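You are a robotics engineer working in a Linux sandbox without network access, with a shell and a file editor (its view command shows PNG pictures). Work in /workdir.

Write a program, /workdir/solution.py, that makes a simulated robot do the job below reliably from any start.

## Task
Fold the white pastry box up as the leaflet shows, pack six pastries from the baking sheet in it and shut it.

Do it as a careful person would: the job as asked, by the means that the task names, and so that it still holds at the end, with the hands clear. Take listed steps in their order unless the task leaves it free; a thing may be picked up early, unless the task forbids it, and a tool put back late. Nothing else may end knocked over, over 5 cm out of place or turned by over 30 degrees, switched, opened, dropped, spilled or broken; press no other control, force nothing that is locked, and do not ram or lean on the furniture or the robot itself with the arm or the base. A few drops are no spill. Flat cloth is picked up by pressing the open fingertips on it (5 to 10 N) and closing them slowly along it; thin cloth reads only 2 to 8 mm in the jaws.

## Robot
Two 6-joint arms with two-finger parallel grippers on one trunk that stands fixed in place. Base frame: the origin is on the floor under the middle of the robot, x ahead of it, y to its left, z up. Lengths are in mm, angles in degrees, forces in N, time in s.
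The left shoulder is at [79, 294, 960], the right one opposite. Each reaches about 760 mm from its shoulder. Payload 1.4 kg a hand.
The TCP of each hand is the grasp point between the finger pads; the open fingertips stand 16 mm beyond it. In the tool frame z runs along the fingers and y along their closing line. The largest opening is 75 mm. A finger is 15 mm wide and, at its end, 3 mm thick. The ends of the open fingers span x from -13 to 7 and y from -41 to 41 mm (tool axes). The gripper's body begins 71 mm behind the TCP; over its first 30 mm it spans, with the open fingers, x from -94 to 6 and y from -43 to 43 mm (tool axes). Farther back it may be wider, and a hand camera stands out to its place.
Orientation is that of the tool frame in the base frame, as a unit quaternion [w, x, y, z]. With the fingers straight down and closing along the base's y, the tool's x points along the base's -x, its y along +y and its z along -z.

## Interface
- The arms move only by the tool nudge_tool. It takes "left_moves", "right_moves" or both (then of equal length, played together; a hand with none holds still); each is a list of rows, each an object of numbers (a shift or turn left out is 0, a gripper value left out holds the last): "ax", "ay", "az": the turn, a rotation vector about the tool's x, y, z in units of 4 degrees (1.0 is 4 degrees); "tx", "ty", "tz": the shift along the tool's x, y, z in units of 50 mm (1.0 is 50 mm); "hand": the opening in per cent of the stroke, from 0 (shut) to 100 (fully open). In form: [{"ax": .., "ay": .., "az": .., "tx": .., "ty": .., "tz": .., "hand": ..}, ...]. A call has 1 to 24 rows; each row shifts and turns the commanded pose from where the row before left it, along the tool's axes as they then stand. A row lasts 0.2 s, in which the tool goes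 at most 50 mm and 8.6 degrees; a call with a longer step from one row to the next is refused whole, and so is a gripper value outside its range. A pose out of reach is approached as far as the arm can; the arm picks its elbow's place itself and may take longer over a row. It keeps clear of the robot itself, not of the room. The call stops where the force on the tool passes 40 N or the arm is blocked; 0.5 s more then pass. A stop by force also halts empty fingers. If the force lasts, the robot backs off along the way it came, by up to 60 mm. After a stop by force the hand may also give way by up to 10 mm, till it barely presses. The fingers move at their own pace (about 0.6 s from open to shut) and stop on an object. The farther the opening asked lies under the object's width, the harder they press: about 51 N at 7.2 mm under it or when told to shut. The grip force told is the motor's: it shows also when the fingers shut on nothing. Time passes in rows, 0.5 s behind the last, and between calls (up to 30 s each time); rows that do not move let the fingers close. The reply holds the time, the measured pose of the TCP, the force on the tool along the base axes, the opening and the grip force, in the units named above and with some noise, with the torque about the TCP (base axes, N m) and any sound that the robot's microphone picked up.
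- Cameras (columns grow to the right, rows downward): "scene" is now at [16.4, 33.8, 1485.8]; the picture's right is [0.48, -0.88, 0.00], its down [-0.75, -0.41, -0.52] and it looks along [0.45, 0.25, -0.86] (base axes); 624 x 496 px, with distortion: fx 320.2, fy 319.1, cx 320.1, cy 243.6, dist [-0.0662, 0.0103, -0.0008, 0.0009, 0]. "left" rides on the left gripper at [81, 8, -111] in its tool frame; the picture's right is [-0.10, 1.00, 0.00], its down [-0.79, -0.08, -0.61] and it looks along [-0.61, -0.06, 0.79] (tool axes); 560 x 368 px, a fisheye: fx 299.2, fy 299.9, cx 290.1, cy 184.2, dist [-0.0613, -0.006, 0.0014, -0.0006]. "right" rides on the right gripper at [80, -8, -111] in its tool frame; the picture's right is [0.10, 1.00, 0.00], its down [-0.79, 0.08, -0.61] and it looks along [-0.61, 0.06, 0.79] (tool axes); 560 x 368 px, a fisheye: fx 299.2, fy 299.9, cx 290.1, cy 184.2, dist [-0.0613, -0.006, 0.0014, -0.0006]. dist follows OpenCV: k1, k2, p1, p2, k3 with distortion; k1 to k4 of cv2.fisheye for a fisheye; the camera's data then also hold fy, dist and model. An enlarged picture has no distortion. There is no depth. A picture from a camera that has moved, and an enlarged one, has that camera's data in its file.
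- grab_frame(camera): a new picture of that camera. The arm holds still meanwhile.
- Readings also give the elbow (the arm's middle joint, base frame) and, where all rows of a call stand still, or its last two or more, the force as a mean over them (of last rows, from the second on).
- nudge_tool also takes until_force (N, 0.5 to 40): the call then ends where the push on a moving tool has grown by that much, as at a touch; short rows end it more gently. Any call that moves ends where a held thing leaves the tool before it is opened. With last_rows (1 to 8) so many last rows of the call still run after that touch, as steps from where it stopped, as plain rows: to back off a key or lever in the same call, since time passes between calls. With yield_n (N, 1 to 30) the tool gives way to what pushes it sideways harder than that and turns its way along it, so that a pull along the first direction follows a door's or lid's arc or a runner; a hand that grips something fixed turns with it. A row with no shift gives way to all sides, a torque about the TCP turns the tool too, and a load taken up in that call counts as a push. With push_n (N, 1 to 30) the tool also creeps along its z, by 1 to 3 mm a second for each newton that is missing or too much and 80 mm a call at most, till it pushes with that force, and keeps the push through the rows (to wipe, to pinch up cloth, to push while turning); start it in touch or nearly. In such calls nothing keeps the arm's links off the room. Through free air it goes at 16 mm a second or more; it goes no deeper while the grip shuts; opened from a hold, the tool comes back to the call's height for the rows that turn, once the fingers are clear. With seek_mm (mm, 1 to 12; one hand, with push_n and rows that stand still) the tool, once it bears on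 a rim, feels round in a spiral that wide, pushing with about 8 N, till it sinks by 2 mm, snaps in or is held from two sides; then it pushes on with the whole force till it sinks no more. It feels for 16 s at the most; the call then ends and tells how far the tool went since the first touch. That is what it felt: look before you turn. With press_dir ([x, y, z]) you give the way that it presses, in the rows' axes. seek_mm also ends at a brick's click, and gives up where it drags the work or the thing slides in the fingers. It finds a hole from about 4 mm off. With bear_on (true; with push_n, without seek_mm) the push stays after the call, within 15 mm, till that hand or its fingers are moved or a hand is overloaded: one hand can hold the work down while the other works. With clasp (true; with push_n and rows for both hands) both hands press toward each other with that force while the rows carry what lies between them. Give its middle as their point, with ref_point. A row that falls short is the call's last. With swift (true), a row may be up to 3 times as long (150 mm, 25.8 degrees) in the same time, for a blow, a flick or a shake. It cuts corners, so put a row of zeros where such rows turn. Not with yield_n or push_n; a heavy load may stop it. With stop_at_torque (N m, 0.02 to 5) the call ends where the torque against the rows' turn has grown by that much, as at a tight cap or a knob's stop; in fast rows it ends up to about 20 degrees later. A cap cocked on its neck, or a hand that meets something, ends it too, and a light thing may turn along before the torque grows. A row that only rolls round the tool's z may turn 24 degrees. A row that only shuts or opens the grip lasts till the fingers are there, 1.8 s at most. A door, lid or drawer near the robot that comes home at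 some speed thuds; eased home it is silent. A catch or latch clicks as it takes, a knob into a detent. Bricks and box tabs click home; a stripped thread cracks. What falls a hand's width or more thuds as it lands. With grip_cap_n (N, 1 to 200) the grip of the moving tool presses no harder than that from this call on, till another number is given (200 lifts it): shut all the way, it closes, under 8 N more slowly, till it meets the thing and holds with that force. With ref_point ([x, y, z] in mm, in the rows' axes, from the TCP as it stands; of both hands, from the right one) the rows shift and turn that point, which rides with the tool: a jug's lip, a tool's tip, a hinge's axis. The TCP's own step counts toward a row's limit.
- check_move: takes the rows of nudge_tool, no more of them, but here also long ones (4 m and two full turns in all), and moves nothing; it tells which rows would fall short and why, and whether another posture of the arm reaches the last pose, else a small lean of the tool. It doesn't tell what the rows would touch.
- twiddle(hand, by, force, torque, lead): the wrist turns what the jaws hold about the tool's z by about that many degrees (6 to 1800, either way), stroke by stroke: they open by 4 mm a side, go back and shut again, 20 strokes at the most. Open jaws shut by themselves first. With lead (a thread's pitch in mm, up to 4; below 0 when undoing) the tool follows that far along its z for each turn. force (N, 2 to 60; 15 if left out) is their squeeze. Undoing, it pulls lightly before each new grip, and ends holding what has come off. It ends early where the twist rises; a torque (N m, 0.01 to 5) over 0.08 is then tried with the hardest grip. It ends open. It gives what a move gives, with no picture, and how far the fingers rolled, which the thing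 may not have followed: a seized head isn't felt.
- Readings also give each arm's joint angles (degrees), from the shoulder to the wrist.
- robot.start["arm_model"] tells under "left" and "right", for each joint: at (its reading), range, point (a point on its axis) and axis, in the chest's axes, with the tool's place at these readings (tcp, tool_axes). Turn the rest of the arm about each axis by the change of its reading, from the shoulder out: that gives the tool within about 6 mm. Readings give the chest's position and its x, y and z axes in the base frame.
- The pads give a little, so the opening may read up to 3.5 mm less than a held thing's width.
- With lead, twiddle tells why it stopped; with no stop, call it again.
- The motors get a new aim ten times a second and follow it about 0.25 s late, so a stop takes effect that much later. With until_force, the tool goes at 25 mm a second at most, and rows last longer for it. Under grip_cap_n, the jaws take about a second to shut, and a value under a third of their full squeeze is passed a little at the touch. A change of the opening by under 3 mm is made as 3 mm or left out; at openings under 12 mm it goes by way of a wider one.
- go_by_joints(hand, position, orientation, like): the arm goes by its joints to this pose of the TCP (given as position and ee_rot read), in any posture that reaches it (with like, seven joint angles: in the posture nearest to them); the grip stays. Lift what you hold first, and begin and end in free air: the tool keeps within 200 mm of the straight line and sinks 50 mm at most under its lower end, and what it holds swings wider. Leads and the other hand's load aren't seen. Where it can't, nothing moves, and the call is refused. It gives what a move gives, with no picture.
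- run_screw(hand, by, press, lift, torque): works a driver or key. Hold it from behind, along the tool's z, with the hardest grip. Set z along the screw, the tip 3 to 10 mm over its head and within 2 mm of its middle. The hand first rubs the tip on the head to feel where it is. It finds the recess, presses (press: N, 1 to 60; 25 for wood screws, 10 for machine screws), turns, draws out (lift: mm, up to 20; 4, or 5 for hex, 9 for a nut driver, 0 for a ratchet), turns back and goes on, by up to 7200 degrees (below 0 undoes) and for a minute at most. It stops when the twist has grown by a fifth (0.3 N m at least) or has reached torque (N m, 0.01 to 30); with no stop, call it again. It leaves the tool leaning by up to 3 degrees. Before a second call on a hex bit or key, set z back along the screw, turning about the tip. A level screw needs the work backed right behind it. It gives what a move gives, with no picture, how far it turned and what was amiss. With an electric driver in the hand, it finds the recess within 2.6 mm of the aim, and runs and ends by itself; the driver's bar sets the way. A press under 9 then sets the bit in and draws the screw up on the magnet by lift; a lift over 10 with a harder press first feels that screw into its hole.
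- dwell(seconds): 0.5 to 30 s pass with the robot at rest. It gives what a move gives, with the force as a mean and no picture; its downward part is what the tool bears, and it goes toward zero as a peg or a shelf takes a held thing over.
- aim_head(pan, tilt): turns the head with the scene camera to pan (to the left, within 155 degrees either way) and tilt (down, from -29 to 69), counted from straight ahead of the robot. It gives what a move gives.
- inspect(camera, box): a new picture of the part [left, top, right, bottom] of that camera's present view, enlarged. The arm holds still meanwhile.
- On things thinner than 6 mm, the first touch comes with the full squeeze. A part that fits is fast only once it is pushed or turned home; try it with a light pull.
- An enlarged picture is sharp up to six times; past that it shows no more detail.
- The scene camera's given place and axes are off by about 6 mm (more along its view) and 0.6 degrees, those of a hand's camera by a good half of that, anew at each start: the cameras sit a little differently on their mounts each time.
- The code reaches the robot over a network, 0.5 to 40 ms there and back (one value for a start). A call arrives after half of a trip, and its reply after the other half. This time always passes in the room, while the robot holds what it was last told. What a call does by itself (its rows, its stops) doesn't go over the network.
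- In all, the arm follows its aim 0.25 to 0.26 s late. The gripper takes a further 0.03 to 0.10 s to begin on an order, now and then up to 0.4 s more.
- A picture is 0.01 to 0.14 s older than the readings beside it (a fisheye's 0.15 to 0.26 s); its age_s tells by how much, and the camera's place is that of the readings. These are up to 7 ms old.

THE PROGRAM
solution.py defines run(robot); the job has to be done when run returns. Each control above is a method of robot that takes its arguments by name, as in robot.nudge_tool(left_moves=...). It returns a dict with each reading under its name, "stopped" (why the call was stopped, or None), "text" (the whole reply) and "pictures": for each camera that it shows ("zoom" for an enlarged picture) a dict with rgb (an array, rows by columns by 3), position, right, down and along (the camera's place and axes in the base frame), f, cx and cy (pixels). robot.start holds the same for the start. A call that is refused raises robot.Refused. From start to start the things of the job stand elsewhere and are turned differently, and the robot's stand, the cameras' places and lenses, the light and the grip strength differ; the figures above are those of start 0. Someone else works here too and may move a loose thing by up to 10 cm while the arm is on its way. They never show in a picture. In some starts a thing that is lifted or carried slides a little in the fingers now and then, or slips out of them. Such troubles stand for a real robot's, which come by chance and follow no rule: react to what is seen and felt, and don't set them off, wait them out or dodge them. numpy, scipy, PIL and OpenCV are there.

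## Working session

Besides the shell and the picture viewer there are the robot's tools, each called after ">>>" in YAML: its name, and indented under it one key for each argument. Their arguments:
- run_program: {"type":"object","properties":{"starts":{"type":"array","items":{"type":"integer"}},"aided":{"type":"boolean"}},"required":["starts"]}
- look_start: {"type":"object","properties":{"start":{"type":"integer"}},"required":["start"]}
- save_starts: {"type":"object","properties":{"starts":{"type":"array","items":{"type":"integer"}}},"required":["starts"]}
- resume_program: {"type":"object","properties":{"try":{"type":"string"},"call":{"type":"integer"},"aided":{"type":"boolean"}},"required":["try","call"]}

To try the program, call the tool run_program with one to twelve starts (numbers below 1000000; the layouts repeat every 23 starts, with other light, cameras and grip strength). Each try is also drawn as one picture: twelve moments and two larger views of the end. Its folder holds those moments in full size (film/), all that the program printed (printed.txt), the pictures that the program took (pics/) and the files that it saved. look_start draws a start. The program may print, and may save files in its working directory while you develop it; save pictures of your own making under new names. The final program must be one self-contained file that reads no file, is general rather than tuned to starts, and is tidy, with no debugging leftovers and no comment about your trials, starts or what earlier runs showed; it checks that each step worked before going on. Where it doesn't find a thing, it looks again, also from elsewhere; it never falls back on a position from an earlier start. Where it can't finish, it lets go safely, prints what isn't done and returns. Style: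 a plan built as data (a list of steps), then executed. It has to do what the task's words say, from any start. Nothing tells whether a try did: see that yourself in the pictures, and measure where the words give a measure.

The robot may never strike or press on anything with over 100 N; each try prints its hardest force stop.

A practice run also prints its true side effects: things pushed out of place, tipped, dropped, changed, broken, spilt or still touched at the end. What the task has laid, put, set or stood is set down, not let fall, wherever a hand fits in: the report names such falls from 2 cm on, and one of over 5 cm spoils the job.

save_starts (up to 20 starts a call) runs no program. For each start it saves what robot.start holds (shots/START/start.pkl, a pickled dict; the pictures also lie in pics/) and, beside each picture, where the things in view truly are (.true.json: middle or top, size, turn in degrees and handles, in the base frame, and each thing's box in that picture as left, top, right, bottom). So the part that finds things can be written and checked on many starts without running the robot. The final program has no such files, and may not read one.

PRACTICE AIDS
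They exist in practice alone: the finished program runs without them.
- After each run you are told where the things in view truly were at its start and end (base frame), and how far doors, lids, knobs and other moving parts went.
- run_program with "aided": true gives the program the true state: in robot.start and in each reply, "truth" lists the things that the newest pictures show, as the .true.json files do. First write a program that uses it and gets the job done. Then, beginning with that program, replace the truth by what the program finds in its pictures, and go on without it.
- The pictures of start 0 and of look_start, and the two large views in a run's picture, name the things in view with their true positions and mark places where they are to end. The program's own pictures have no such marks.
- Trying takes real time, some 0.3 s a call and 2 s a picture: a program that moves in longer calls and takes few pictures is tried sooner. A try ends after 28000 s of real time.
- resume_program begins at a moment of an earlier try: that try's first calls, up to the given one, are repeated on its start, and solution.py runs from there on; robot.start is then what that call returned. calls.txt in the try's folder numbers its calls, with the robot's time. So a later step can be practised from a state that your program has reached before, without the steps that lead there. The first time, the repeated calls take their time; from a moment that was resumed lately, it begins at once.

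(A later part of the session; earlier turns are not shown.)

```bash
cd /workdir; ls; wc -l src/*; cat src/a_base.py src/b_arm.py
```

```text
dev
old
pics
runs
shots
solution.py
src
start0
survey.py
    67 src/a_base.py
   443 src/b_arm.py
   198 src/c_box.py
   354 src/d_see.py
   246 src/e_eyes.py
   567 src/f_hands.py
   190 src/g_plan.py
  2065 total
"""Fold the white pastry box up, pack six pastries in it and shut it.

Lengths are in mm, angles in degrees, forces in N. The box frame has u toward the box's right side,
v toward its lid and w up from the table, with the origin under the middle of its base.
"""
from contextlib import suppress
from copy import copy
from dataclasses import dataclass, field, replace
from itertools import product

import cv2
import numpy as np
from scipy.optimize import least_squares
from scipy.spatial import ConvexHull, cKDTree
from scipy.spatial.transform import Rotation

X, Y, Z = np.eye(3)


class Failed(Exception):
    """A step cannot be done or did not work."""


class OutOfReach(Failed):
    """A hand cannot get where it is needed."""


class Stopped(Failed):
    """The robot ended a move early."""


def vec(*values):
    return np.array(values, float)


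def unit(a):
    return a / np.linalg.norm(a, axis=-1, keepdims=True)


def turn(rotvec):
    return cv2.Rodrigues(np.radians(np.asarray(rotvec, float)))[0]


def turn_of(matrix):
    return np.degrees(Rotation.from_matrix(matrix).as_rotvec())


def wrap(angle):
    return (angle + 180) % 360 - 180


def cross(a, b):
    a, b = np.asarray(a), np.asarray(b)
    return a[..., [1, 2, 0]] * b[..., [2, 0, 1]] - a[..., [2, 0, 1]] * b[..., [1, 2, 0]]


def frame(along, closing):
    """Tool axes with the fingers along one direction, closing as near to the other as can be."""
    z = unit(along)
    x = unit(cross(closing, z))
    return np.column_stack([x, cross(z, x), z])


def downward(heading=0.0, pitch=0.0, lean=0.0):
    """Tool axes: fingers down, closing across the heading, pointing ahead by pitch and to the left by lean."""
    return turn(Z * heading) @ turn(X * lean) @ turn(-Y * pitch) @ np.diag([-1.0, 1.0, -1.0])


# ---------------------------------------------------------------- arms

JOINTS = [0, 1, 3, 4, 5, 6]
STIFFNESS = np.radians([80, 80, 80, 10, 10, 10])     # N m per degree
DEAD_BAND = vec(0.2, 0.45, 0.5, 0.42, 0.3, 0.32)     # what friction keeps a joint short of its aim
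FLEX = 0.08 / STIFFNESS                              # give that the motors' readings do not show
TORQUE_NOISE = vec(0.7, 1, 1, 0.1, 0.1, 0.1)
AMPLE = 12.0                                         # a margin to the joints' ends past which more is no better
ELBOW_STRAIGHT = 14.0
STROKE = 75.0
TIP = vec(0, 0, 16)
TABLE = 740.0
HOVER = TABLE + 110
MOUNT_FRONT, MOUNT_TOP = 150.0, 895.0                # the plate that carries the arms
FINGER = np.array([(x, y, z) for z, wide, thick in ((16, 5, 2.5), (2, 16, 4), (-12, 28, 6), (-35, 56, 16), (-58, 85, 25))
                   for x in np.linspace(-wide, 6, 2 + wide // 30) for y in (0, thick)], float)
BULK = np.array([(x, y, z) for x in (-94, -60, -27, 6) for y in (-45, -15, 15, 45) for z in (-68, -100, -135)]
                + [(x, y, z) for x in (70, 106) for y in (-25, 0, 25) for z in (-102, -138)] + [(20, 0, -150), (45, 0, -140)]
                + [(-44 + 45 * np.cos(a), 45 * np.sin(a), z) for a in np.arange(8) * np.pi / 4 for z in range(-165, -290, -30)])


@dataclass
class Aim:
    """The tool's point `at` lies on `point`; there it pushes on the world with `force` and twists it with `torque`."""
    point: np.ndarray
    axes: np.ndarray
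    gap: float = None
    at: np.ndarray = field(default_factory=TIP.copy)
    force: np.ndarray = field(default_factory=lambda: np.zeros(3))
    torque: np.ndarray = field(default_factory=lambda: np.zeros(3))

    def about(self, at):
        """The same pose, told by another point of the tool."""
        return replace(self, point=self.point + self.axes @ (at - self.at), at=at)

    def shifted(self, shift, **changes):
        return replace(self, point=self.point + shift, **changes)

    def turned(self, origin, rotvec, **changes):
        step = turn(rotvec)
        return replace(self, point=origin + step @ (self.point - origin), axes=step @ self.axes, **changes)

    def back(self, distance, **changes):
        """Drawn back along the fingers."""
        return self.shifted(-distance * self.axes[:, 2], **changes)

    def idle(self):
        return replace(self, force=np.zeros(3), torque=np.zeros(3))

    def tcp(self):
        return self.point - self.axes @ self.at

    def hull(self):
        """Points on the outside of the gripper, its camera and its wrist."""
        finger = FINGER + Y * (self.gap or 0) / 2
        return np.vstack([finger, finger * vec(1, -1, 1), BULK]) @ self.axes.T + self.tcp()

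    def bulk(self):
        """The hull without the fingers' ends."""
        points = self.hull()
        return points[(points - self.tcp()) @ self.axes[:, 2] < -30]

    def off_plate(self):
        points = self.bulk()
        return np.maximum(points[:, 0] - MOUNT_FRONT, points[:, 2] - MOUNT_TOP).min() > 15

    def clearance(self, points):
        """About how far the points are from the hand."""
        x, y, z = ((points - self.tcp()) @ self.axes).T
        y, half = np.abs(y), (self.gap or 0) / 2
        wide, thick = np.interp(-z, [-16, 12, 58], [5, 28, 88]), np.interp(-z, [-16, 12, 55], [2.5, 6, 25])
        parts = [(x - 6, (-wide - x) * 0.7, half - y, y - half - thick, z - 16, -71 - z),
                 (x - 8, -94 - x, y - 45, z + 66, -140 - z),
                 (x - 106, 70 - x, y - 25, z + 102, -140 - z),
                 (x - 70, -x, y - 12, z + 130, -160 - z),
                 (np.hypot(x + 44, y) - 45, z + 135, -290 - z)]
        return min(np.max(part, axis=0).min(initial=999) for part in parts)

    def toward(self, other, share):
        def mix(a, b):
            return a + (b - a) * share
        axes = turn(turn_of(other.axes @ self.axes.T) * share) @ self.axes
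        return Aim(mix(self.point, other.point), axes, mix(self.gap, other.gap), mix(self.at, other.at),
                   mix(self.force, other.force), mix(self.torque, other.torque))


class Arm:
    """Kinematics of one arm, its measured errors, and what it was last told."""

    def __init__(self, start, name):
        model = start["arm_model"][name]
        chest, origin = np.array(start["chest axes"]).T, np.array(start["chest position"])
        self.name = name
        self.side = 1 if name == "left" else -1
        self.home = np.array(model["at"], float)[JOINTS]
        self.range = np.array(model["range"], float)[JOINTS]
        self.range[2, 0] = ELBOW_STRAIGHT
        self.points = np.array(model["point"])[JOINTS] @ chest.T + origin
        self.spins = unit(np.array(model["axis"])[JOINTS] @ chest.T)
        self.home_tcp = chest @ np.array(model["tcp"]) + origin
        self.home_axes = Rotation.from_matrix(chest @ np.array(model["tool_axes"]).T).as_matrix()
        self.offset = np.zeros(6)
        self.mount = np.zeros(6)
        self.room = None
        self.tightest = AMPLE
        self.read(start)
        self.adopt()
        camera, (tcp, axes) = start["pictures"][name], self.chain(self.q)[:2]
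        frame = Rotation.from_matrix(np.column_stack([camera["right"], camera["down"], camera["along"]])).as_matrix()
        self.camera = axes.T @ (camera["position"] - tcp), axes.T @ frame

    def chain(self, q):
        """TCP, tool axes, and each joint's place and axis."""
        axes, shift, points, spins = np.eye(3), np.zeros(3), [], []
        for point, spin, angle in zip(self.points, self.spins, q - self.home):
            points.append(axes @ point + shift)
            spins.append(axes @ spin)
            step = turn(spin * angle)
            shift = shift + axes @ (point - step @ point)
            axes = axes @ step
        return axes @ self.home_tcp + shift, axes @ self.home_axes, np.array(points), np.array(spins)

    def solve(self, tcp, axes, q, margin=0.0):
        """Joint angles near q that give the pose with that margin to the joints' ends, or None."""
        low, high = self.range[:, 0] + margin, self.range[:, 1] - margin
        for _ in range(40):
            place, frame, points, spins = self.chain(q)
            error = np.r_[tcp - place, 200 * np.radians(turn_of(axes @ frame.T))]
            if np.linalg.norm(error) < 0.03:
                return q
            jacobian = np.vstack([cross(spins, place - points).T, 200 * spins.T])
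            step = np.degrees(np.linalg.solve(jacobian.T @ jacobian + 30 * np.eye(6), jacobian.T @ error))
            after = np.clip(q + step * min(1.0, 20 / np.abs(step).max()), low, high)
            if np.abs(after - q).max() < 1e-4:
                break
            q = after
        return None

    def levers(self, q, at):
        """Joint torques (N m) for each newton at the tool's point `at`."""
        tcp, axes, points, spins = self.chain(q)
        return cross(spins, tcp + axes @ at - points) / 1000

    def sag(self, q):
        tcp, axes, points, spins = self.chain(q)
        masses = [(1, 1.47, (points[1] + points[2]) / 2), (2, 0.98, (points[2] + points[3]) / 2),
                  (3, 0.47, points[4]), (4, 0.4, points[5]), (5, 0.7, tcp + axes @ vec(-26, 0, -93))]
        torque = np.zeros(6)
        for last, mass, centre in masses:
            torque[:last + 1] -= 9.81e-3 * mass * cross(spins, centre - points)[:last + 1, 2]
        return FLEX * torque

    def note(self, tcp, axes, near):
        exact = self.solve(tcp, axes, near, -5)
        self.q = near if exact is None else exact

    def read(self, reply):
        w, x, y, z = reply[self.name + "_ee_rot"]
        self.note(np.array(reply[self.name + "_position"], float), Rotation.from_quat([x, y, z, w]).as_matrix(),
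                  np.array(reply[self.name + "_joint angles"], float)[JOINTS])
        self.gap = float(reply[self.name + "_finger_gap"])

    def adopt(self):
        """Take the pose as read for the commanded one."""
        self.told = self.due = self.wanted = self.q.copy()
        self.slack = np.zeros(6)
        self.aim = Aim(*self.pose(), self.gap)

    def load(self):
        """Joint torques with which the arm presses on something."""
        return STIFFNESS * (self.told - self.slack - self.q)

    def true_angles(self):
        return self.q + self.offset + self.sag(self.q) - FLEX * self.load()

    def pose(self, at=TIP):
        """Where the tool's point `at` truly is, and the tool's axes."""
        tcp, axes = self.chain(self.true_angles())[:2]
        return tcp + axes @ at, axes

    def push(self, at=None):
        """The force that the tool puts on the world, reckoned from how far the joints trail."""
        levers = self.levers(self.q, self.aim.at if at is None else at)
        return np.linalg.lstsq(levers / TORQUE_NOISE[:, None], self.load() / TORQUE_NOISE, rcond=None)[0]

    def bearing(self, point):
        return np.degrees(np.arctan2(*(point - self.points[0])[1::-1]))

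    def middle(self, point):
        """A posture in the middle of the joints' ranges that faces the point."""
        wrist = self.chain(np.r_[self.home[:4], 90, 0])[0]
        return vec(self.home[0] + self.spins[0, 2] * wrap(self.bearing(point) - self.bearing(wrist)), 35, 95, 40, 90, 0)

    def angles_for(self, aim, near=None, margin=4.0):
        """The readings at which the tool is truly at the aim, and the torques for its force; None out of reach."""
        q = self.solve(aim.tcp(), aim.axes, self.middle(aim.point) if near is None else near + self.offset, -4)
        if q is None:
            return None
        torque = self.levers(q, aim.at) @ aim.force + self.chain(q)[3] @ aim.torque
        q = q - self.offset - self.sag(q) + FLEX * torque
        for angles in (q, q + torque / STIFFNESS):
            if np.any(angles < self.range[:, 0] + margin) or np.any(angles > self.range[:, 1] - margin):
                return None
        return q, torque

    def row(self, gap):
        """The next row toward the joint angles that are due."""
        tcp, axes = self.chain(self.told)[:2]
        for share in 0.8 ** np.arange(20):
            told = self.due if share == 1 else self.told + share * (self.due - self.told)
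            new_tcp, new_axes = self.chain(told)[:2]
            shift, angle = axes.T @ (new_tcp - tcp), turn_of(axes.T @ new_axes)
            if np.linalg.norm(shift) < 49 and np.linalg.norm(angle) < 8.4:
                break
        self.told = told
        row = dict(zip(("tx", "ty", "tz", "ax", "ay", "az"), map(float, np.r_[shift / 50, angle / 4])))
        row["hand"] = float(np.clip(100 * gap / STROKE, 0, 100))
        return row

    def steps_to(self, aim, pace):
        """Number of rows from the last aim to this one."""
        shift = np.linalg.norm(aim.tcp() - self.aim.tcp()) + 2.5 * np.linalg.norm(aim.force - self.aim.force)
        angle = np.linalg.norm(turn_of(aim.axes @ self.aim.axes.T)) + 0.9 * np.linalg.norm(aim.force - self.aim.force)
        return int(np.ceil(max(shift / pace, angle / min(7.0, 0.5 * pace), 1)))

    def rows_to(self, aim, count):
        """Rows to the aim, with what friction and the wanted force take added to the command."""
        start = self.aim
        if abs(start.at[1] - aim.at[1]) > abs(start.gap - aim.gap) / 2 + 1 or np.any(start.at[::2] != aim.at[::2]):
            start = start.about(aim.at)
        rows = []
        for share in np.arange(1, count + 1) / count:
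            between = start.toward(aim, share)
            found = self.angles_for(between, self.wanted, 0.8)
            if found is None:
                raise OutOfReach(f"the {self.name} hand cannot reach {between.point.round()}")
            rows.append(self.row_for(*found, between.gap))
        self.aim = aim
        return rows

    def row_for(self, q, torque, gap):
        self.slack = np.clip(self.slack + 4 * (q - self.wanted), -DEAD_BAND, DEAD_BAND)
        self.wanted = q
        self.due = q + torque / STIFFNESS + self.slack
        return self.row(gap)

    def clear(self, aim, spare=7):
        """Whether the hand keeps off the robot's plate, the table and the other things on it."""
        return aim.off_plate() and (self.room is None or self.room.spare(aim.bulk()) > spare)

    def freed(self, aim, floor, things):
        """The nearest aim, higher or nearer to the shoulder, at which the hand is in free air and not under that floor."""
        inward = unit((self.points[0] - aim.point) * vec(1, 1, 0))
        lift = max(floor - aim.point[2], 0)
        for up, back in sorted(product(range(0, 130, 16), range(0, 130, 20)), key=sum):
            moved = aim.shifted(Z * (lift + up) + inward * back)
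            if self.clear(moved, 15) and moved.clearance(things) > 8 and self.angles_for(moved):
                return moved
        return aim

    def swing_to(self, aim, things):
        """Aims on the way that the joints take to this one, kept as high as the lower end and clear of the things."""
        found = self.angles_for(aim)
        if found is None:
            raise OutOfReach(f"the {self.name} hand cannot reach {aim.point.round()}")
        start, end = self.wanted + self.offset + self.sag(self.wanted), found[0] + self.offset + self.sag(found[0])
        count = max(int(np.ceil(np.abs(end - start).max() / 9)), 1)
        floor = min(self.aim.about(TIP).point[2], aim.about(TIP).point[2])
        poses = [self.chain(start + (end - start) * share)[:2] for share in np.arange(1, count) / count]
        return [self.freed(Aim(tcp + axes @ TIP, axes, aim.gap), floor, things) for tcp, axes in poses] + [aim]

    def margin(self, aims):
        """How far the joints stay from their ends on the way through the aims; below 0 where one is out of reach."""
        least, near = 90.0, None
        for aim in aims:
            found = self.angles_for(aim, near, 0.0) if self.clear(aim) else None
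            if found is None:
                return -1.0
            near = found[0]
            told = near + found[1] / STIFFNESS
            if not Aim(*self.chain(told)[:2], aim.gap, np.zeros(3)).off_plate():
                return -1.0
            low, high = np.minimum(near, told) - self.range[:, 0], self.range[:, 1] - np.maximum(near, told)
            least = min(least, *low, *high, low[2] ** 2 / 100)      # the last goes with what the arm can still stretch
        return least

    def best(self, options, aims_of, others=(), things=None):
        """The first option whose aims leave ample room to the joints' ends and to the other hand's aims, else the roomiest."""
        tree = cKDTree(np.vstack([aim.hull() for aim in others])) if others else None
        chosen, most = None, 2.0
        for option in options:
            aims = aims_of(option)
            score = min(AMPLE, (min(tree.query(aim.hull())[0].min() for aim in aims) - 22) / 2) if others else AMPLE
            if things is not None and score > most:
                score = min(score, 1.5 * min(aim.clearance(things) for aim in aims))
            score = min(score, self.margin(aims)) if score > most else score
            if score > most:
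                chosen, most = option, score
            if most >= AMPLE:
                break
        if chosen is None:
            raise OutOfReach(f"the {self.name} hand finds no way to the work")
        self.tightest = min(self.tightest, most)
        return chosen

    def over(self, aim, height):
        """The aim raised toward that height as far as the arm reaches, without its force."""
        free = aim.idle()
        lifts = (free.shifted(Z * lift) for lift in np.arange(height - aim.point[2], 0, -8))
        return next((lifted for lifted in lifts if self.angles_for(lifted, None, 5)), free)

    def miss(self):  #D
        return self.pose(self.aim.at)[0] - self.aim.point  #D

    def here(self):
        """An idle aim at the pose that the tool has."""
        return Aim(*self.pose(), self.aim.gap)


class Body:
    """Both arms, and the calls that move them."""

    def __init__(self, robot):
        self.robot = robot
        self.left, self.right = Arm(robot.start, "left"), Arm(robot.start, "right")
        self.arms = (self.left, self.right)
        self.reply = robot.start
        self.things = np.zeros((0, 3))      # points that a hand on its way has to clear

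    def other(self, arm):
        return self.right if arm is self.left else self.left

    def take(self, reply):
        self.reply = reply
        for arm in self.arms:
            arm.read(reply)

    def play(self, rows, **options):
        for first in range(0, max(map(len, rows.values())), 24):
            moves = {arm.name + "_moves": part[first:first + 24] for arm, part in rows.items()}
            self.take(self.robot.nudge_tool(**moves, **options))
            if "ound" in self.reply["text"] or "heard" in self.reply["text"]: log("SOUND", [l for l in self.reply["text"].split("\n") if "ound" in l or "heard" in l])  #D
            if "short by" in self.reply["text"]: log("SHORT", [l for l in self.reply["text"].split("\n") if "short by" in l])  #D
            if self.reply["stopped"]:
                for arm in rows:
                    arm.adopt()
                raise Stopped(f"a move was {self.reply['stopped']}")

    def move(self, paths, pace=35.0, rest=0, **options):
        """Lead each arm through its list of aims; the lists' items are reached together."""
        saved = {arm: dict(vars(arm)) for arm in paths}
        rows = {arm: [] for arm in paths}
        try:
            for index in range(max(map(len, paths.values()))):
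                aims = {arm: path[min(index, len(path) - 1)] for arm, path in paths.items()}
                aims = {arm: aim if aim.gap is not None else replace(aim, gap=arm.aim.gap) for arm, aim in aims.items()}
                count = max(arm.steps_to(aim, pace) for arm, aim in aims.items())
                for arm, aim in aims.items():
                    rows[arm] += arm.rows_to(aim, count)
        except Failed:
            for arm, state in saved.items():
                vars(arm).update(state)
            raise
        while any(arm.told is not arm.due for arm in paths):
            for arm in paths:
                rows[arm].append(arm.row(arm.aim.gap))
        self.play({arm: part + [{"hand": part[-1]["hand"]}] * rest for arm, part in rows.items()}, **options)

    def go(self, arm, *aims, **options):
        self.move({arm: list(aims)}, **options)

    def persist(self, paths, **options):
        """Move on although the card gives way between the fingers or holds a hand back."""
        for _ in range(3):
            with suppress(Stopped):
                return self.move(paths, **options)
            log("  persist", self.reply["stopped"])  #D

    def insist(self, arm, aim, **options):
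        self.persist({arm: [aim]}, **options)

    def guide(self, arm, aim, drift, ways, rounds=2, pace=12):
        """Go to the aim and make up what the tool misses it by along those ways; returns the new allowance."""
        for _ in range(rounds):
            self.insist(arm, aim.shifted(drift), pace=pace)
            miss = ways @ (arm.pose(aim.at)[0] - aim.point)
            drift = drift - 0.8 * miss @ ways
            if np.linalg.norm(miss) < 3:
                break
        return drift

    def travel(self, goals, rest=0):
        """Swing each arm through free air to its aim."""
        for arm in goals:
            if np.abs(arm.told - arm.q).max() > 2:
                log("ASTRAY", arm.name, arm.told - arm.q)  #D
                arm.adopt()
        self.move({arm: arm.swing_to(aim, self.things) for arm, aim in goals.items()}, pace=45, rest=rest)

    def park(self, *arms):
        """Lift the hands off the work and swing them out of the head's view."""
        goals = {arm: Aim(vec(290, arm.side * 520, TABLE + 200), downward(arm.side * 35, 15), STROKE) for arm in arms}
        goals = {arm: aim for arm, aim in goals.items() if np.linalg.norm(arm.aim.point - aim.point) > 40}
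        for arm in goals:
            if arm.aim.point[2] < HOVER - 10:
                self.go(arm, arm.over(arm.aim, HOVER))
        if goals:
            self.travel(goals)

    def wait(self, seconds):
        self.take(self.robot.dwell(seconds=seconds))

    def grips(self, arm, least, most):
        return least < arm.gap < most


class Rehearsal(Body):
    """Stands in for the robot to find out whether moves are in reach; nothing moves."""

    def __init__(self, body):
        super().__init__(body.robot)
        self.left, self.right = self.arms = tuple(map(copy, body.arms))
        self.things = body.things
        for arm in self.arms:
            arm.tightest = AMPLE

    def move(self, paths, **_):
        for arm, path in paths.items():
            for aim in path:
                found = arm.angles_for(aim, arm.wanted, 1.5)
                if found is None:
                    raise OutOfReach(f"the {arm.name} hand cannot reach {aim.point.round()}")
                arm.q = arm.wanted = found[0]
                arm.told, arm.slack = found[0] + found[1] / STIFFNESS, np.zeros(6)
                arm.aim = aim if aim.gap is not None else replace(aim, gap=arm.aim.gap)
                arm.gap = max(arm.aim.gap, CARD)

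    def wait(self, seconds):
        pass

    def grips(self, arm, least, most):
        return True
```

```bash
cd /workdir; cat src/c_box.py src/d_see.py
```

```text
# ---------------------------------------------------------------- the blank

CARD = 2.8


@dataclass
class Panel:
    parent: str
    hinge: np.ndarray       # a point of the crease in the flat blank
    outward: np.ndarray     # from the crease into this panel
    outline: np.ndarray


def blank_panels():
    def mirrored(points):
        return [(-u, v) for u, v in points[::-1]]

    def add(name, parent, hinge, outward, outline):
        panels[name] = Panel(parent, vec(*hinge, CARD / 2), vec(*outward, 0), np.array(outline, float))

    def middle(name, parent, hinge, way, half):
        add(name, parent, (0, hinge), (0, way), half + mirrored(half))

    def pair(name, parent, hinge, outward, outline):
        add("right " + name, parent.format("right"), hinge, outward, outline)
        add("left " + name, parent.format("left"), (-hinge[0], hinge[1]), (-outward[0], outward[1]), mirrored(outline))

    panels = {}
    middle("base", None, 0, 0, [(101.5, -76.7), (101.5, 76.7)])
    pair("side", "base", (101.5, 0), (1, 0), [(101.5, -73.3), (144.6, -73.3), (144.6, 73.3), (101.5, 73.3)])
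    pair("front ear", "{} side", (124, -73.3), (0, -1),
         [(105.3, -73.3), (105.3, -128.5), (133.5, -128.5), (143, -109), (143, -73.3)])
    pair("back ear", "{} side", (124, 73.3), (0, 1), [(105.3, 73.3), (143, 73.3), (143, 104), (133, 123.6), (105.3, 123.6)])
    middle("front wall", "base", -76.7, -1, [(103, -119.7), (103, -76.7)])
    middle("wall top", "front wall", -119.7, -1, [(99.2, -126.6), (99.2, -119.7)])
    middle("inner wall", "wall top", -126.6, -1,
           [(38, -166.8), (40, -169.7), (71, -169.7), (73, -166.8), (96.3, -166.8), (99, -126.6)])
    middle("back wall", "base", 76.7, 1, [(101.7, 76.7), (101.7, 119.9)])
    middle("lid", "back wall", 119.9, 1, [(97.4, 119.9), (97.4, 263)])
    pair("lid wing", "lid", (97.3, 191), (1, 0),
         [(97.3, 126.3), (104, 129), (112, 135.5), (120, 144), (126.5, 153.5), (132.5, 164.5), (132.5, 243), (97.3, 256)])
    middle("lid flap", "lid", 263, 1, [(93, 263), (81, 298)])
    return panels


PANELS = blank_panels()
SLOTS = [np.array([(u - 18.5, -72.3), (u - 18.5, -67.4), (u + 18.5, -67.4), (u + 18.5, -72.3)]) for u in (-56.4, 56.4)]


def edge_samples(outline, step):
    """Points along a polygon's sides, with their normals to the right of the way round."""
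    points, normals = [], []
    for a, b in zip(outline, np.roll(outline, -1, axis=0)):
        length = np.linalg.norm(b - a)
        count = max(1, int(length / step)) if length >= 6 else 0
        for share in (np.arange(count) + 0.5) / max(count, 1):
            points.append(a + (b - a) * (1.5 + share * (length - 3)) / length)
            normals.append(vec(b[1] - a[1], a[0] - b[0]) / length)
    return np.reshape(points, (-1, 2)), np.reshape(normals, (-1, 2))


def within(outline, points):
    """Which of the points lie inside the polygon."""
    inside = np.zeros(points.shape[:-1], bool)
    x, y = points[..., 0], points[..., 1]
    for (ax, ay), (bx, by) in zip(outline, np.roll(outline, -1, axis=0)):
        if ay != by:
            inside ^= ((ay > y) != (by > y)) & (x < ax + (y - ay) * (bx - ax) / (by - ay))
    return inside


def lifted(points, height):
    return np.column_stack([points, np.full(len(points), height)])


def blank_edges(step=5.0):
    """Samples of the blank's cuts and creases: their panel's number, place, outward normal and whether the card is cut there."""
    parts = []
    for number, outline in [*enumerate(panel.outline for panel in PANELS.values()), *((0, slot) for slot in SLOTS)]:
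        points, normals = edge_samples(outline, step)
        joined = np.array([within(panel.outline, points + normals) for panel in PANELS.values()])
        cut = ~joined.any(0) | any(outline is slot for slot in SLOTS)
        once = cut | joined[:number].any(0)
        parts.append([part[once] for part in (np.full(len(points), number), lifted(points, 0.0), lifted(normals, 0.0), cut)])
    return [np.concatenate(column) for column in zip(*parts)]


def half_planes(outline, count=12):
    """The panel's convex hull as that many rows (a, b, c), with a u + b v + c <= 0 inside."""
    return np.resize(ConvexHull(outline).equations, (count, 3))


NAMES = list(PANELS)
EDGE_PANEL, EDGE_POINT, EDGE_NORMAL, EDGE_CUT = blank_edges()
BOUNDS = np.array([half_planes(panel.outline) for panel in PANELS.values()])


def family(name):
    """The panel and all that hang on it."""
    return [name] + [member for other, panel in PANELS.items() if panel.parent == name for member in family(other)]


def face_points(name, step=7.0):
    outline = PANELS[name].outline
    grid = np.stack(np.meshgrid(*map(np.arange, outline.min(0) + 1, outline.max(0), (step, step))), -1).reshape(-1, 2)
    return lifted(np.vstack([grid[within(outline, grid)], edge_samples(outline, step)[0]]), CARD / 2)


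FACES = {name: face_points(name) for name in PANELS}


@dataclass
class Crease:
    """A crease in the base frame; a panel at 0 degrees lies `out` from it and at 90 degrees `up`."""
    origin: np.ndarray
    out: np.ndarray
    up: np.ndarray

    @property
    def axis(self):
        return cross(self.out, self.up)

    def way(self, angle):
        return np.cos(np.radians(angle)) * self.out + np.sin(np.radians(angle)) * self.up

    def point(self, angle, radius):
        return self.origin + radius * self.way(angle)

    def slid(self, along):
        return replace(self, origin=self.origin + along * self.axis)


@dataclass
class Box:
    """Where the box lies and how far each crease is folded."""
    x: float
    y: float
    yaw: float
    folds: dict = field(default_factory=dict)

    @property
    def axes(self):
        return turn(Z * self.yaw)

    def at(self, u, v=None, w=0.0):
        """A point of the box frame in the base frame."""
        local = u if v is None else vec(u, v, w)
        return local @ self.axes.T + vec(self.x, self.y, TABLE)

    def local(self, points):
        return (points - vec(self.x, self.y, TABLE)) @ self.axes

    def toward(self, other, share):
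        return replace(self, x=self.x + (other.x - self.x) * share, y=self.y + (other.y - self.y) * share,
                       yaw=self.yaw + wrap(other.yaw - self.yaw) * share)

    def moved(self, change):
        return replace(self, x=self.x + change[0], y=self.y + change[1], yaw=wrap(self.yaw + change[2]))

    def apart(self, other):
        """About how far the rim of the base moves from this pose to the other."""
        return np.hypot(other.x - self.x, other.y - self.y) + 2.5 * abs(wrap(other.yaw - self.yaw))

    def folded(self, changes):
        return replace(self, folds={**self.folds, **changes})

    def placement(self, name):
        """The turn and shift that take a panel from the flat blank to its place in the base frame."""
        panel = PANELS[name]
        if panel.parent is None:
            return self.axes, vec(self.x, self.y, TABLE)
        axes, shift = self.placement(panel.parent)
        if not self.fold(name):
            return axes, shift
        fold = turn(cross(panel.outward, Z) * self.fold(name))
        return axes @ fold, shift + axes @ (panel.hinge - fold @ panel.hinge)

    def placements(self):
        return map(np.array, zip(*map(self.placement, PANELS)))

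    def crease(self, name):
        panel = PANELS[name]
        axes, shift = self.placement(panel.parent)
        return Crease(axes @ panel.hinge + shift, axes @ panel.outward, axes @ Z)

    def fold(self, name):
        return self.folds.get(name, 0.0)

    def on(self, name, points):
        """Points of a panel, given in the flat blank, in the base frame."""
        axes, shift = self.placement(name)
        return np.asarray(points, float) @ axes.T + shift

    def cloud(self, *left_out):
        """Points all over the panels that stand off the table."""
        points = np.vstack([self.on(name, FACES[name]) for name in PANELS if name not in left_out])
        return points[points[:, 2] > TABLE + 12]

# ---------------------------------------------------------------- cameras

@dataclass
class View:
    """A picture with its camera's place and axes (columns: right, down, along)."""
    lens: dict
    place: np.ndarray
    axes: np.ndarray
    hidden: np.ndarray = None       # pixels where the robot itself may show

    @classmethod
    def of(cls, picture):
        axes = np.column_stack([picture["right"], picture["down"], picture["along"]])
        return cls(picture, np.array(picture["position"], float), Rotation.from_matrix(axes).as_matrix())

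    @property
    def rgb(self):
        return self.lens["rgb"]

    def moved(self, change):
        return replace(self, place=self.place + change[:3], axes=turn(change[3:]) @ self.axes)

    def onto(self, points, height):
        """Where the rays through the points meet the level at that height."""
        rays = points - self.place
        return self.place + rays * (height - self.place[2]) / rays[..., 2:]

    def pixels(self, points):
        lens, local = self.lens, (np.asarray(points, float) - self.place) @ self.axes
        depth = np.maximum(local[..., 2], 1.0)
        x, y = local[..., 0] / depth, local[..., 1] / depth
        if lens.get("model") == "fisheye":
            radius = np.maximum(np.hypot(local[..., 0], local[..., 1]), 1e-9)
            angle = np.minimum(np.arctan2(radius, local[..., 2]), 1.6)
            scale = angle * (1 + sum(k * angle ** (2 * i + 2) for i, k in enumerate(lens["dist"]))) / radius
            x, y = local[..., 0] * scale, local[..., 1] * scale
        elif lens.get("model") == "radial":
            k1, k2, p1, p2, k3 = lens["dist"]
            square = x * x + y * y
            gain = 1 + k1 * square + k2 * square ** 2 + k3 * square ** 3
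            x, y = (x * gain + 2 * p1 * x * y + p2 * (square + 2 * x * x),
                    y * gain + 2 * p2 * x * y + p1 * (square + 2 * y * y))
        return np.stack([lens["f"] * x + lens["cx"], lens.get("fy", lens["f"]) * y + lens["cy"]], -1)


def sample(image, pixels, outside=None):
    columns, rows = np.ascontiguousarray(np.moveaxis(pixels, -1, 0), np.float32)
    if outside is None:
        return cv2.remap(image, columns, rows, cv2.INTER_LINEAR, borderMode=cv2.BORDER_REPLICATE)
    return cv2.remap(image, columns, rows, cv2.INTER_NEAREST, borderValue=outside)


def hand_parts(gap):
    """Corners of convex pieces that enclose the gripper, in the tool frame."""
    finger = [(6, 0, 16), (-5, 0, 16), (6, 2.5, 16), (-5, 2.5, 16), (6, 0, -12), (6, 6, -12), (-28, 6, -12), (-28, 0, -12)]
    root = finger[4:] + [(6, 25, -55), (6, 0, -65), (-65, 25, -52), (-90, 25, -65), (-90, 0, -65), (6, 25, -65)]
    parts = [(np.array(part, float) + vec(0, gap / 2, 0)) * vec(1, side, 1) for side in (1, -1) for part in (finger, root)]
    return parts + [np.array([(x, y, z) for x in (-94, 8) for y in (-45, 45) for z in (-64, -100)], float)]


def arm_parts(arm):
    """Corners of convex pieces that enclose the whole arm, in the base frame."""
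    tcp, axes, joints, _ = arm.chain(arm.true_angles())
    ball = unit(np.array([corner for corner in product((-1, 0, 1), repeat=3) if np.abs(corner).sum() % 2], float))
    links = [np.vstack([joints[i] + radius * ball, joints[i + 1] + radius * ball]) for i, radius in enumerate((75, 80, 85, 65, 60))]
    mount = np.vstack([arm.camera[0] + 32 * ball, vec(-20, 0, -160) + 14 * ball])
    return links + [part @ axes.T + tcp for part in hand_parts(arm.gap) + [BULK[BULK[:, 0] < 10], mount]]


def filled(corners):
    first, second = np.triu_indices(len(corners), 1)
    return np.vstack([corners] + [corners[first] * t + corners[second] * (1 - t) for t in (0.25, 0.5, 0.75)])


def paint(view, parts, grow):
    mask = np.zeros(view.rgb.shape[:2], np.uint8)
    for corners in parts:
        pixels = np.clip(view.pixels(filled(corners)), -4000, 4000)
        cv2.fillConvexPoly(mask, cv2.convexHull(pixels.round().astype(np.int32)), 1)
    return cv2.dilate(mask, np.ones((2 * grow + 1, 2 * grow + 1), np.uint8))


def colours(view):
    """Maps that shadows hardly change: tint (blue against red) and lack of green; and the brightness."""
    red, green, blue = np.moveaxis(np.log(cv2.GaussianBlur(view.rgb.astype(np.float32), (0, 0), 0.7) + 8), -1, 0)
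    return blue - red, 0.62 * red + 0.38 * blue - green, blue


# ---------------------------------------------------------------- the table, seen from above

CELL = 4.0
GROUND = np.stack([*np.meshgrid(np.arange(100, 950, CELL), np.arange(-620, 860, CELL), indexing="ij")], -1)
GROUND = np.dstack([GROUND, np.full(GROUND.shape[:2], TABLE)])
UNDER_PLATE = 192.0                 # the robot's plate hides the table up to here
LOW, SOFT, TALL = 26, 120, 250      # heights of the baking sheet with its pastries, of cloth, and of anything else


def lookup(grid, points):
    cells = ((points[..., :2] - GROUND[0, 0, :2]) / CELL).round().astype(int)
    return grid[np.clip(cells[..., 0], 0, grid.shape[0] - 1), np.clip(cells[..., 1], 0, grid.shape[1] - 1)]


def distance_to(mask):
    return CELL * np.minimum(cv2.distanceTransform((~mask).astype(np.uint8), cv2.DIST_L2, 5), 999)


def opened(mask, radius):
    return distance_to(distance_to(~mask) > radius) <= radius


def patches(mask):
    count, labels = cv2.connectedComponents(mask.astype(np.uint8))
    return [labels == label for label in range(1, count)]


def from_above(view):
    """The colour maps over the table's plane, and where the picture shows it."""
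    pixels = view.pixels(GROUND)
    return [sample(image, pixels) for image in colours(view)], (sample(view.hidden, pixels, 1) == 0) & (GROUND[..., 0] > UNDER_PLATE)


def silhouette(view, box):
    """The part of the table that the box hides from the camera."""
    mask = np.zeros(GROUND.shape[:2], np.uint8)
    for name, panel in PANELS.items():
        cells = (view.onto(box.on(name, lifted(panel.outline, CARD / 2)), TABLE) - GROUND[0, 0])[:, 1::-1] / CELL
        cv2.fillPoly(mask, [(cells * 8).round().astype(np.int32)], 1, shift=3)
    return mask > 0


class Room:
    """The table top and what else stands on it."""

    def __init__(self, view):
        (tint, red, light), seen = from_above(view)
        ahead = seen & (np.abs(GROUND[..., :2] - (540, 200)) < (220, 330)).all(-1)
        self.tint = np.percentile(tint[ahead], 28)
        wood = seen & (np.abs(tint - self.tint) < 0.17)
        self.red, self.light = np.median(red[wood & ahead]), np.median(light[wood & ahead])
        wood = opened(wood & (light > self.light - 0.35), 24)
        top = np.any([patch for patch in patches(wood) if (patch & ahead).any()], axis=0)
        if not top.any():
            raise Failed("the table is not to be seen")
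        corners = cv2.boxPoints(cv2.minAreaRect(np.argwhere(top)[:, ::-1].astype(np.int32)))
        self.inside = distance_to(cv2.fillConvexPoly(np.zeros(top.shape, np.uint8), corners.round().astype(np.int32), 1) == 0)
        self.things = np.zeros(top.shape)
        self.chart()

    def chart(self):
        self.free = distance_to(self.things > 0) - distance_to(self.things == 0)
        self.height = TABLE + np.max([height * (distance_to(self.things >= height) < spare)
                                      for height, spare in ((LOW, 10), (SOFT, 22), (TALL, 22))], axis=0)

    def update(self, view, box):
        """Note the things that the picture shows beside the box."""
        (tint, red, light), seen = from_above(view)
        seen &= distance_to(silhouette(view, box)) > 9
        cloth = opened(seen & (red > self.red + 0.15), 8)
        other = seen & (self.inside > 14) & (np.abs(tint - self.tint) > 0.2) & (distance_to(cloth) > 12)
        things = SOFT * cloth
        for patch in patches(opened(~opened(~other, 6), 8)):
            if self.inside[patch].max() > 45:
                bright = (patch & (light > self.light)).sum() * CELL ** 2 > 6000
                things[patch] = TALL if bright else LOW
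        self.things = np.where(seen, things, self.things)
        self.chart()

    def bare(self, points):
        """Which points of the table's plane are bare wood."""
        return (lookup(self.inside, points) > 5) & (lookup(self.free, points) > 5) & (points[..., 0] > UNDER_PLATE)

    def spare(self, points):
        """How far the points are above the things on the table."""
        return (points[:, 2] - lookup(self.height, points)).min()

    def leeway(self, box, poses):
        """How far the box would stay from the other things and from falling off the table at each pose (x, y, yaw)."""
        rim = box.local(np.vstack([box.on(name, lifted(edge_samples(panel.outline, 14)[0], 0)) for name, panel in PANELS.items()]))
        poses = np.asarray(poses, float)
        spots = (rim[:, 0] + 1j * rim[:, 1]) * np.exp(1j * np.radians(poses[:, 2:])) + poses[:, :1] + 1j * poses[:, 1:2]
        return np.minimum(lookup(self.free, np.dstack([spots.real, spots.imag])).min(1), lookup(self.inside, poses) - 45)

    def route(self, box, goal):
        """Poses in short steps that lead the box to the goal, by a detour where that keeps it off the other things."""
        def leg(first, last):
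            count = 1 + int(first.apart(last) / 30)
            return [first.toward(last, share) for share in np.arange(1, count + 1) / count]

        def cost(poses):
            leeway = self.leeway(box, [(pose.x, pose.y, pose.yaw) for pose in poses])
            return sum(a.apart(b) for a, b in zip([box] + poses, poses)) + 12 * np.maximum(16 - leeway, 0).sum()

        half = box.toward(goal, 0.5).yaw
        detours = [replace(box, x=x, y=y, yaw=yaw) for x, y, yaw in
                   product((370, 420, 470), range(150, 451, 60), (box.yaw, half, goal.yaw, half + 180))]
        return min([leg(box, goal)] + [leg(box, via) + leg(via, goal) for via in detours], key=cost)

    def search(self, view, box, turns, radius):
        """The poses within that radius of the box at which its silhouette fits the picture best."""
        (tint, _, light), seen = from_above(view)
        card = np.where((tint > self.tint + 0.2) & (light > self.light - 0.45), 1, -1) * (seen & (self.inside > 0))
        near = np.linalg.norm(GROUND[..., :2] - (box.x, box.y), axis=-1) < radius
        centre = np.array(card.shape) // 2
        found = []
        for angle in turns:
            model = Box(*GROUND[(*centre,)][:2], box.yaw + angle, box.folds)
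            mask = silhouette(view.moved(vec(model.x - box.x, model.y - box.y, 0, 0, 0, 0)), model)
            ring = ~mask & (distance_to(mask) < 18)
            fit = cv2.filter2D(card.astype(np.float32), -1, mask / mask.sum() - ring / ring.sum(), borderType=cv2.BORDER_CONSTANT)
            cell = np.unravel_index(np.argmax(np.where(near, fit, -9)), fit.shape)
            found.append((fit[cell], Box(*GROUND[cell][:2], wrap(model.yaw), box.folds)))
        poses = []
        for _, pose in sorted(found, key=lambda item: -item[0]):
            if all(pose.apart(other) > 35 for other in poses):
                poses.append(pose)
        return poses[:3]


# ---------------------------------------------------------------- fitting the box's edges to a picture

ROUND, TOL = 1.0, 1.0


def card_map(view):
    """An image in which the white card is high, and the table and the card's brown cut faces are low."""
    tint, _, light = colours(view)
    return tint + 0.3 * light


class Edges:
    """The edges of the box at which a camera sees white card give way to the table or to a cut face."""

    def __init__(self, view, box, room, names=NAMES):
        axes, shifts = box.placements()
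        eyes = np.einsum("pji,pj->pi", axes, view.place - shifts)

        def nearest_card(points, skip):
            """The share of the way to each point at which its ray meets the first panel."""
            rays = np.einsum("pji,nj->npi", axes, points - view.place)
            share = (CARD / 2 - eyes[:, 2]) / (rays[..., 2] + 1e-9)
            hits = np.dstack([eyes[:, :2] + share[..., None] * rays[..., :2], np.ones(share.shape)])
            met = (np.einsum("npi,pki->npk", hits, BOUNDS).max(-1) < 0) & (np.arange(len(axes)) != skip)
            return np.where(met, share, np.inf).min(1)

        chosen = np.isin(EDGE_PANEL, [NAMES.index(name) for name in names])
        panel, normal, cut = EDGE_PANEL[chosen], EDGE_NORMAL[chosen], EDGE_CUT[chosen]
        face = np.sign(eyes[panel, 2:] - CARD / 2) * Z
        local = EDGE_POINT[chosen] + (Z + face) * CARD / 2
        sight = unit(eyes[panel] - local)
        width = CARD * np.maximum((sight * normal).sum(1), 0)
        brown = cut & (width > 1.1)
        side = unit(cross(cross(Z, normal), sight))
        side *= np.sign((side * (normal - face * brown[:, None])).sum(1, keepdims=True))
        local = np.where(cut[:, None], local, EDGE_POINT[chosen] + (Z + ROUND * side) * CARD / 2)
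        self.panel, self.local = panel, local
        points, beyond = self.place(axes, shifts), self.place(axes, shifts, side * (width[:, None] + 3))
        distance = np.linalg.norm(points - view.place, axis=1)
        visible = (nearest_card(points, panel[:, None]) - 1) * distance > -TOL
        backed = np.isfinite(nearest_card(beyond, -1))
        framed = ~backed & room.bare(view.onto(beyond, TABLE)) & (np.abs(sight[:, 2]) > 0.08)
        near, far = visible & (brown | framed), visible & brown & backed
        self.panel = np.r_[panel[near], panel[far]]
        self.local = np.vstack([local[near], (local - face * CARD)[far]])
        tangent = cross(Z, np.vstack([normal[near], normal[far]]))
        self.pixels = view.pixels(self.place(axes, shifts))
        along = view.pixels(self.place(axes, shifts, tangent)) - self.pixels
        outward = view.pixels(self.place(axes, shifts, np.vstack([side[near], -side[far]]))) - self.pixels
        across = unit(np.stack([-along[:, 1], along[:, 0]], -1) + 1e-9)
        self.across = across * np.sign((outward * across).sum(1, keepdims=True))
        keep = sample(view.hidden, np.vstack([self.pixels, vec(0, 0)])[None], 1)[0, :-1] == 0
        self.panel, self.local, self.pixels, self.across = (part[keep] for part in (self.panel, self.local, self.pixels, self.across))

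    def place(self, axes, shifts, offset=0.0):
        return np.einsum("nij,nj->ni", axes[self.panel], self.local + offset) + shifts[self.panel]

    def evidence(self, image):
        """Positive for each point that lies on a step of the image, negative for each that does not."""
        if not len(self.panel):
            return np.zeros(0)
        inner, outer = sample(image, np.stack([self.pixels - 1.5 * self.across, self.pixels + 1.5 * self.across]))
        return np.clip((inner - outer) / 0.25, 0, 1) - 0.35

    def steps(self, image, hidden, reach):
        """How far along its normal each point's step lies, and whether there is one."""
        offsets = np.arange(-reach - 1, reach + 1.01, 0.5)
        line = self.pixels[:, None] + offsets[None, :, None] * self.across[:, None]
        beside = np.stack([-self.across[:, 1], self.across[:, 0]], -1)[:, None]
        profile = sum(sample(image, line + k * beside) for k in (-1.5, 0, 1.5)) / 3
        drop = np.minimum(profile[:, :-4] - profile[:, 4:], 0.6) * (sample(hidden, line, 1)[:, 2:-2] == 0)
        offsets, index = offsets[2:-2], np.arange(len(line))
        best = np.clip(np.argmax(drop * np.exp(-0.5 * (offsets / reach) ** 2), 1), 1, len(offsets) - 2)
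        before, peak, after = drop[index, best - 1], drop[index, best], drop[index, best + 1]
        fraction = np.clip((before - after) / (2 * np.minimum(before - 2 * peak + after, -1e-6)), -1, 1)
        return offsets[best] + 0.5 * fraction, peak > 0.09


@dataclass
class Fit:
    view: View
    box: Box
    information: np.ndarray
    matched: int
    expected: int

    def good(self, least=60):
        return self.matched >= max(least, 0.62 * self.expected)


def fit_edges(room, place, spread, reaches):
    """Fit values with that spread about 0, where place(values) gives the view and the box that they stand for."""
    values, prior = np.zeros(len(spread)), np.asarray(spread, float) ** -2
    image = card_map(place(values)[0])
    for reach in reaches:
        view, box = place(values)
        edges = Edges(view, box, room)
        if len(edges.panel) < 10:
            return Fit(view, box, np.diag(prior), 0, 0)

        def outward(trial):
            seen, shape = place(trial)
            return ((seen.pixels(edges.place(*shape.placements())) - edges.pixels) * edges.across).sum(1)

        offsets, found = edges.steps(image, view.hidden, reach)
        slopes = np.stack([outward(values + 0.01 * e) / 0.01 for e in np.eye(len(values))], 1)[found]
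        offsets, change = offsets[found], np.zeros(len(values))
        for scale in reach / vec(2, 4, 6, 8):
            weights = (1 + ((offsets - slopes @ change) / max(scale, 0.6)) ** 2) ** -1.5 / max(scale, 0.7) ** 2 / 3
            information = slopes.T @ (slopes * weights[:, None]) + np.diag(prior)
            change = np.linalg.solve(information, slopes.T @ (weights * offsets) - values * prior)
        values = values + change
    return Fit(*place(values), information, int((np.abs(offsets - slopes @ change) < 1.3).sum()), len(found))


def fit_view(room, view, box, spread):
    """Where the camera must be for the box to show as it does."""
    return fit_edges(room, lambda values: (view.moved(values), box), spread, (28, 20, 14, 9, 5, 3, 2, 2))


def fit_box(room, view, box, loose, reaches):
    """The pose of the box, and the folds that `loose` gives a spread for."""
    def place(values):
        return view, box.moved(values).folded({name: box.fold(name) + change for name, change in zip(loose, values[3:])})
    return fit_edges(room, place, [12, 12, 4, *loose.values()], reaches)


def scan_fold(room, view, box, name, low, high):
    """The angle between those at which the panel's edges fit the picture best; in doubt, the one expected."""
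    image, names = card_map(view), family(name)
    crease = box.crease(name)
    length = max(np.linalg.norm(cross(box.on(member, FACES[member]) - crease.origin, crease.axis), axis=1).max() for member in names)
    angles = np.arange(max(low, -30 if "ear" in name else -3), high, 80 / length)
    scores = [Edges(view, box.folded({name: angle}), room, names).evidence(image).sum() for angle in angles]
    return angles[np.argmax(scores - 0.04 * np.abs(angles - box.fold(name)))]
```

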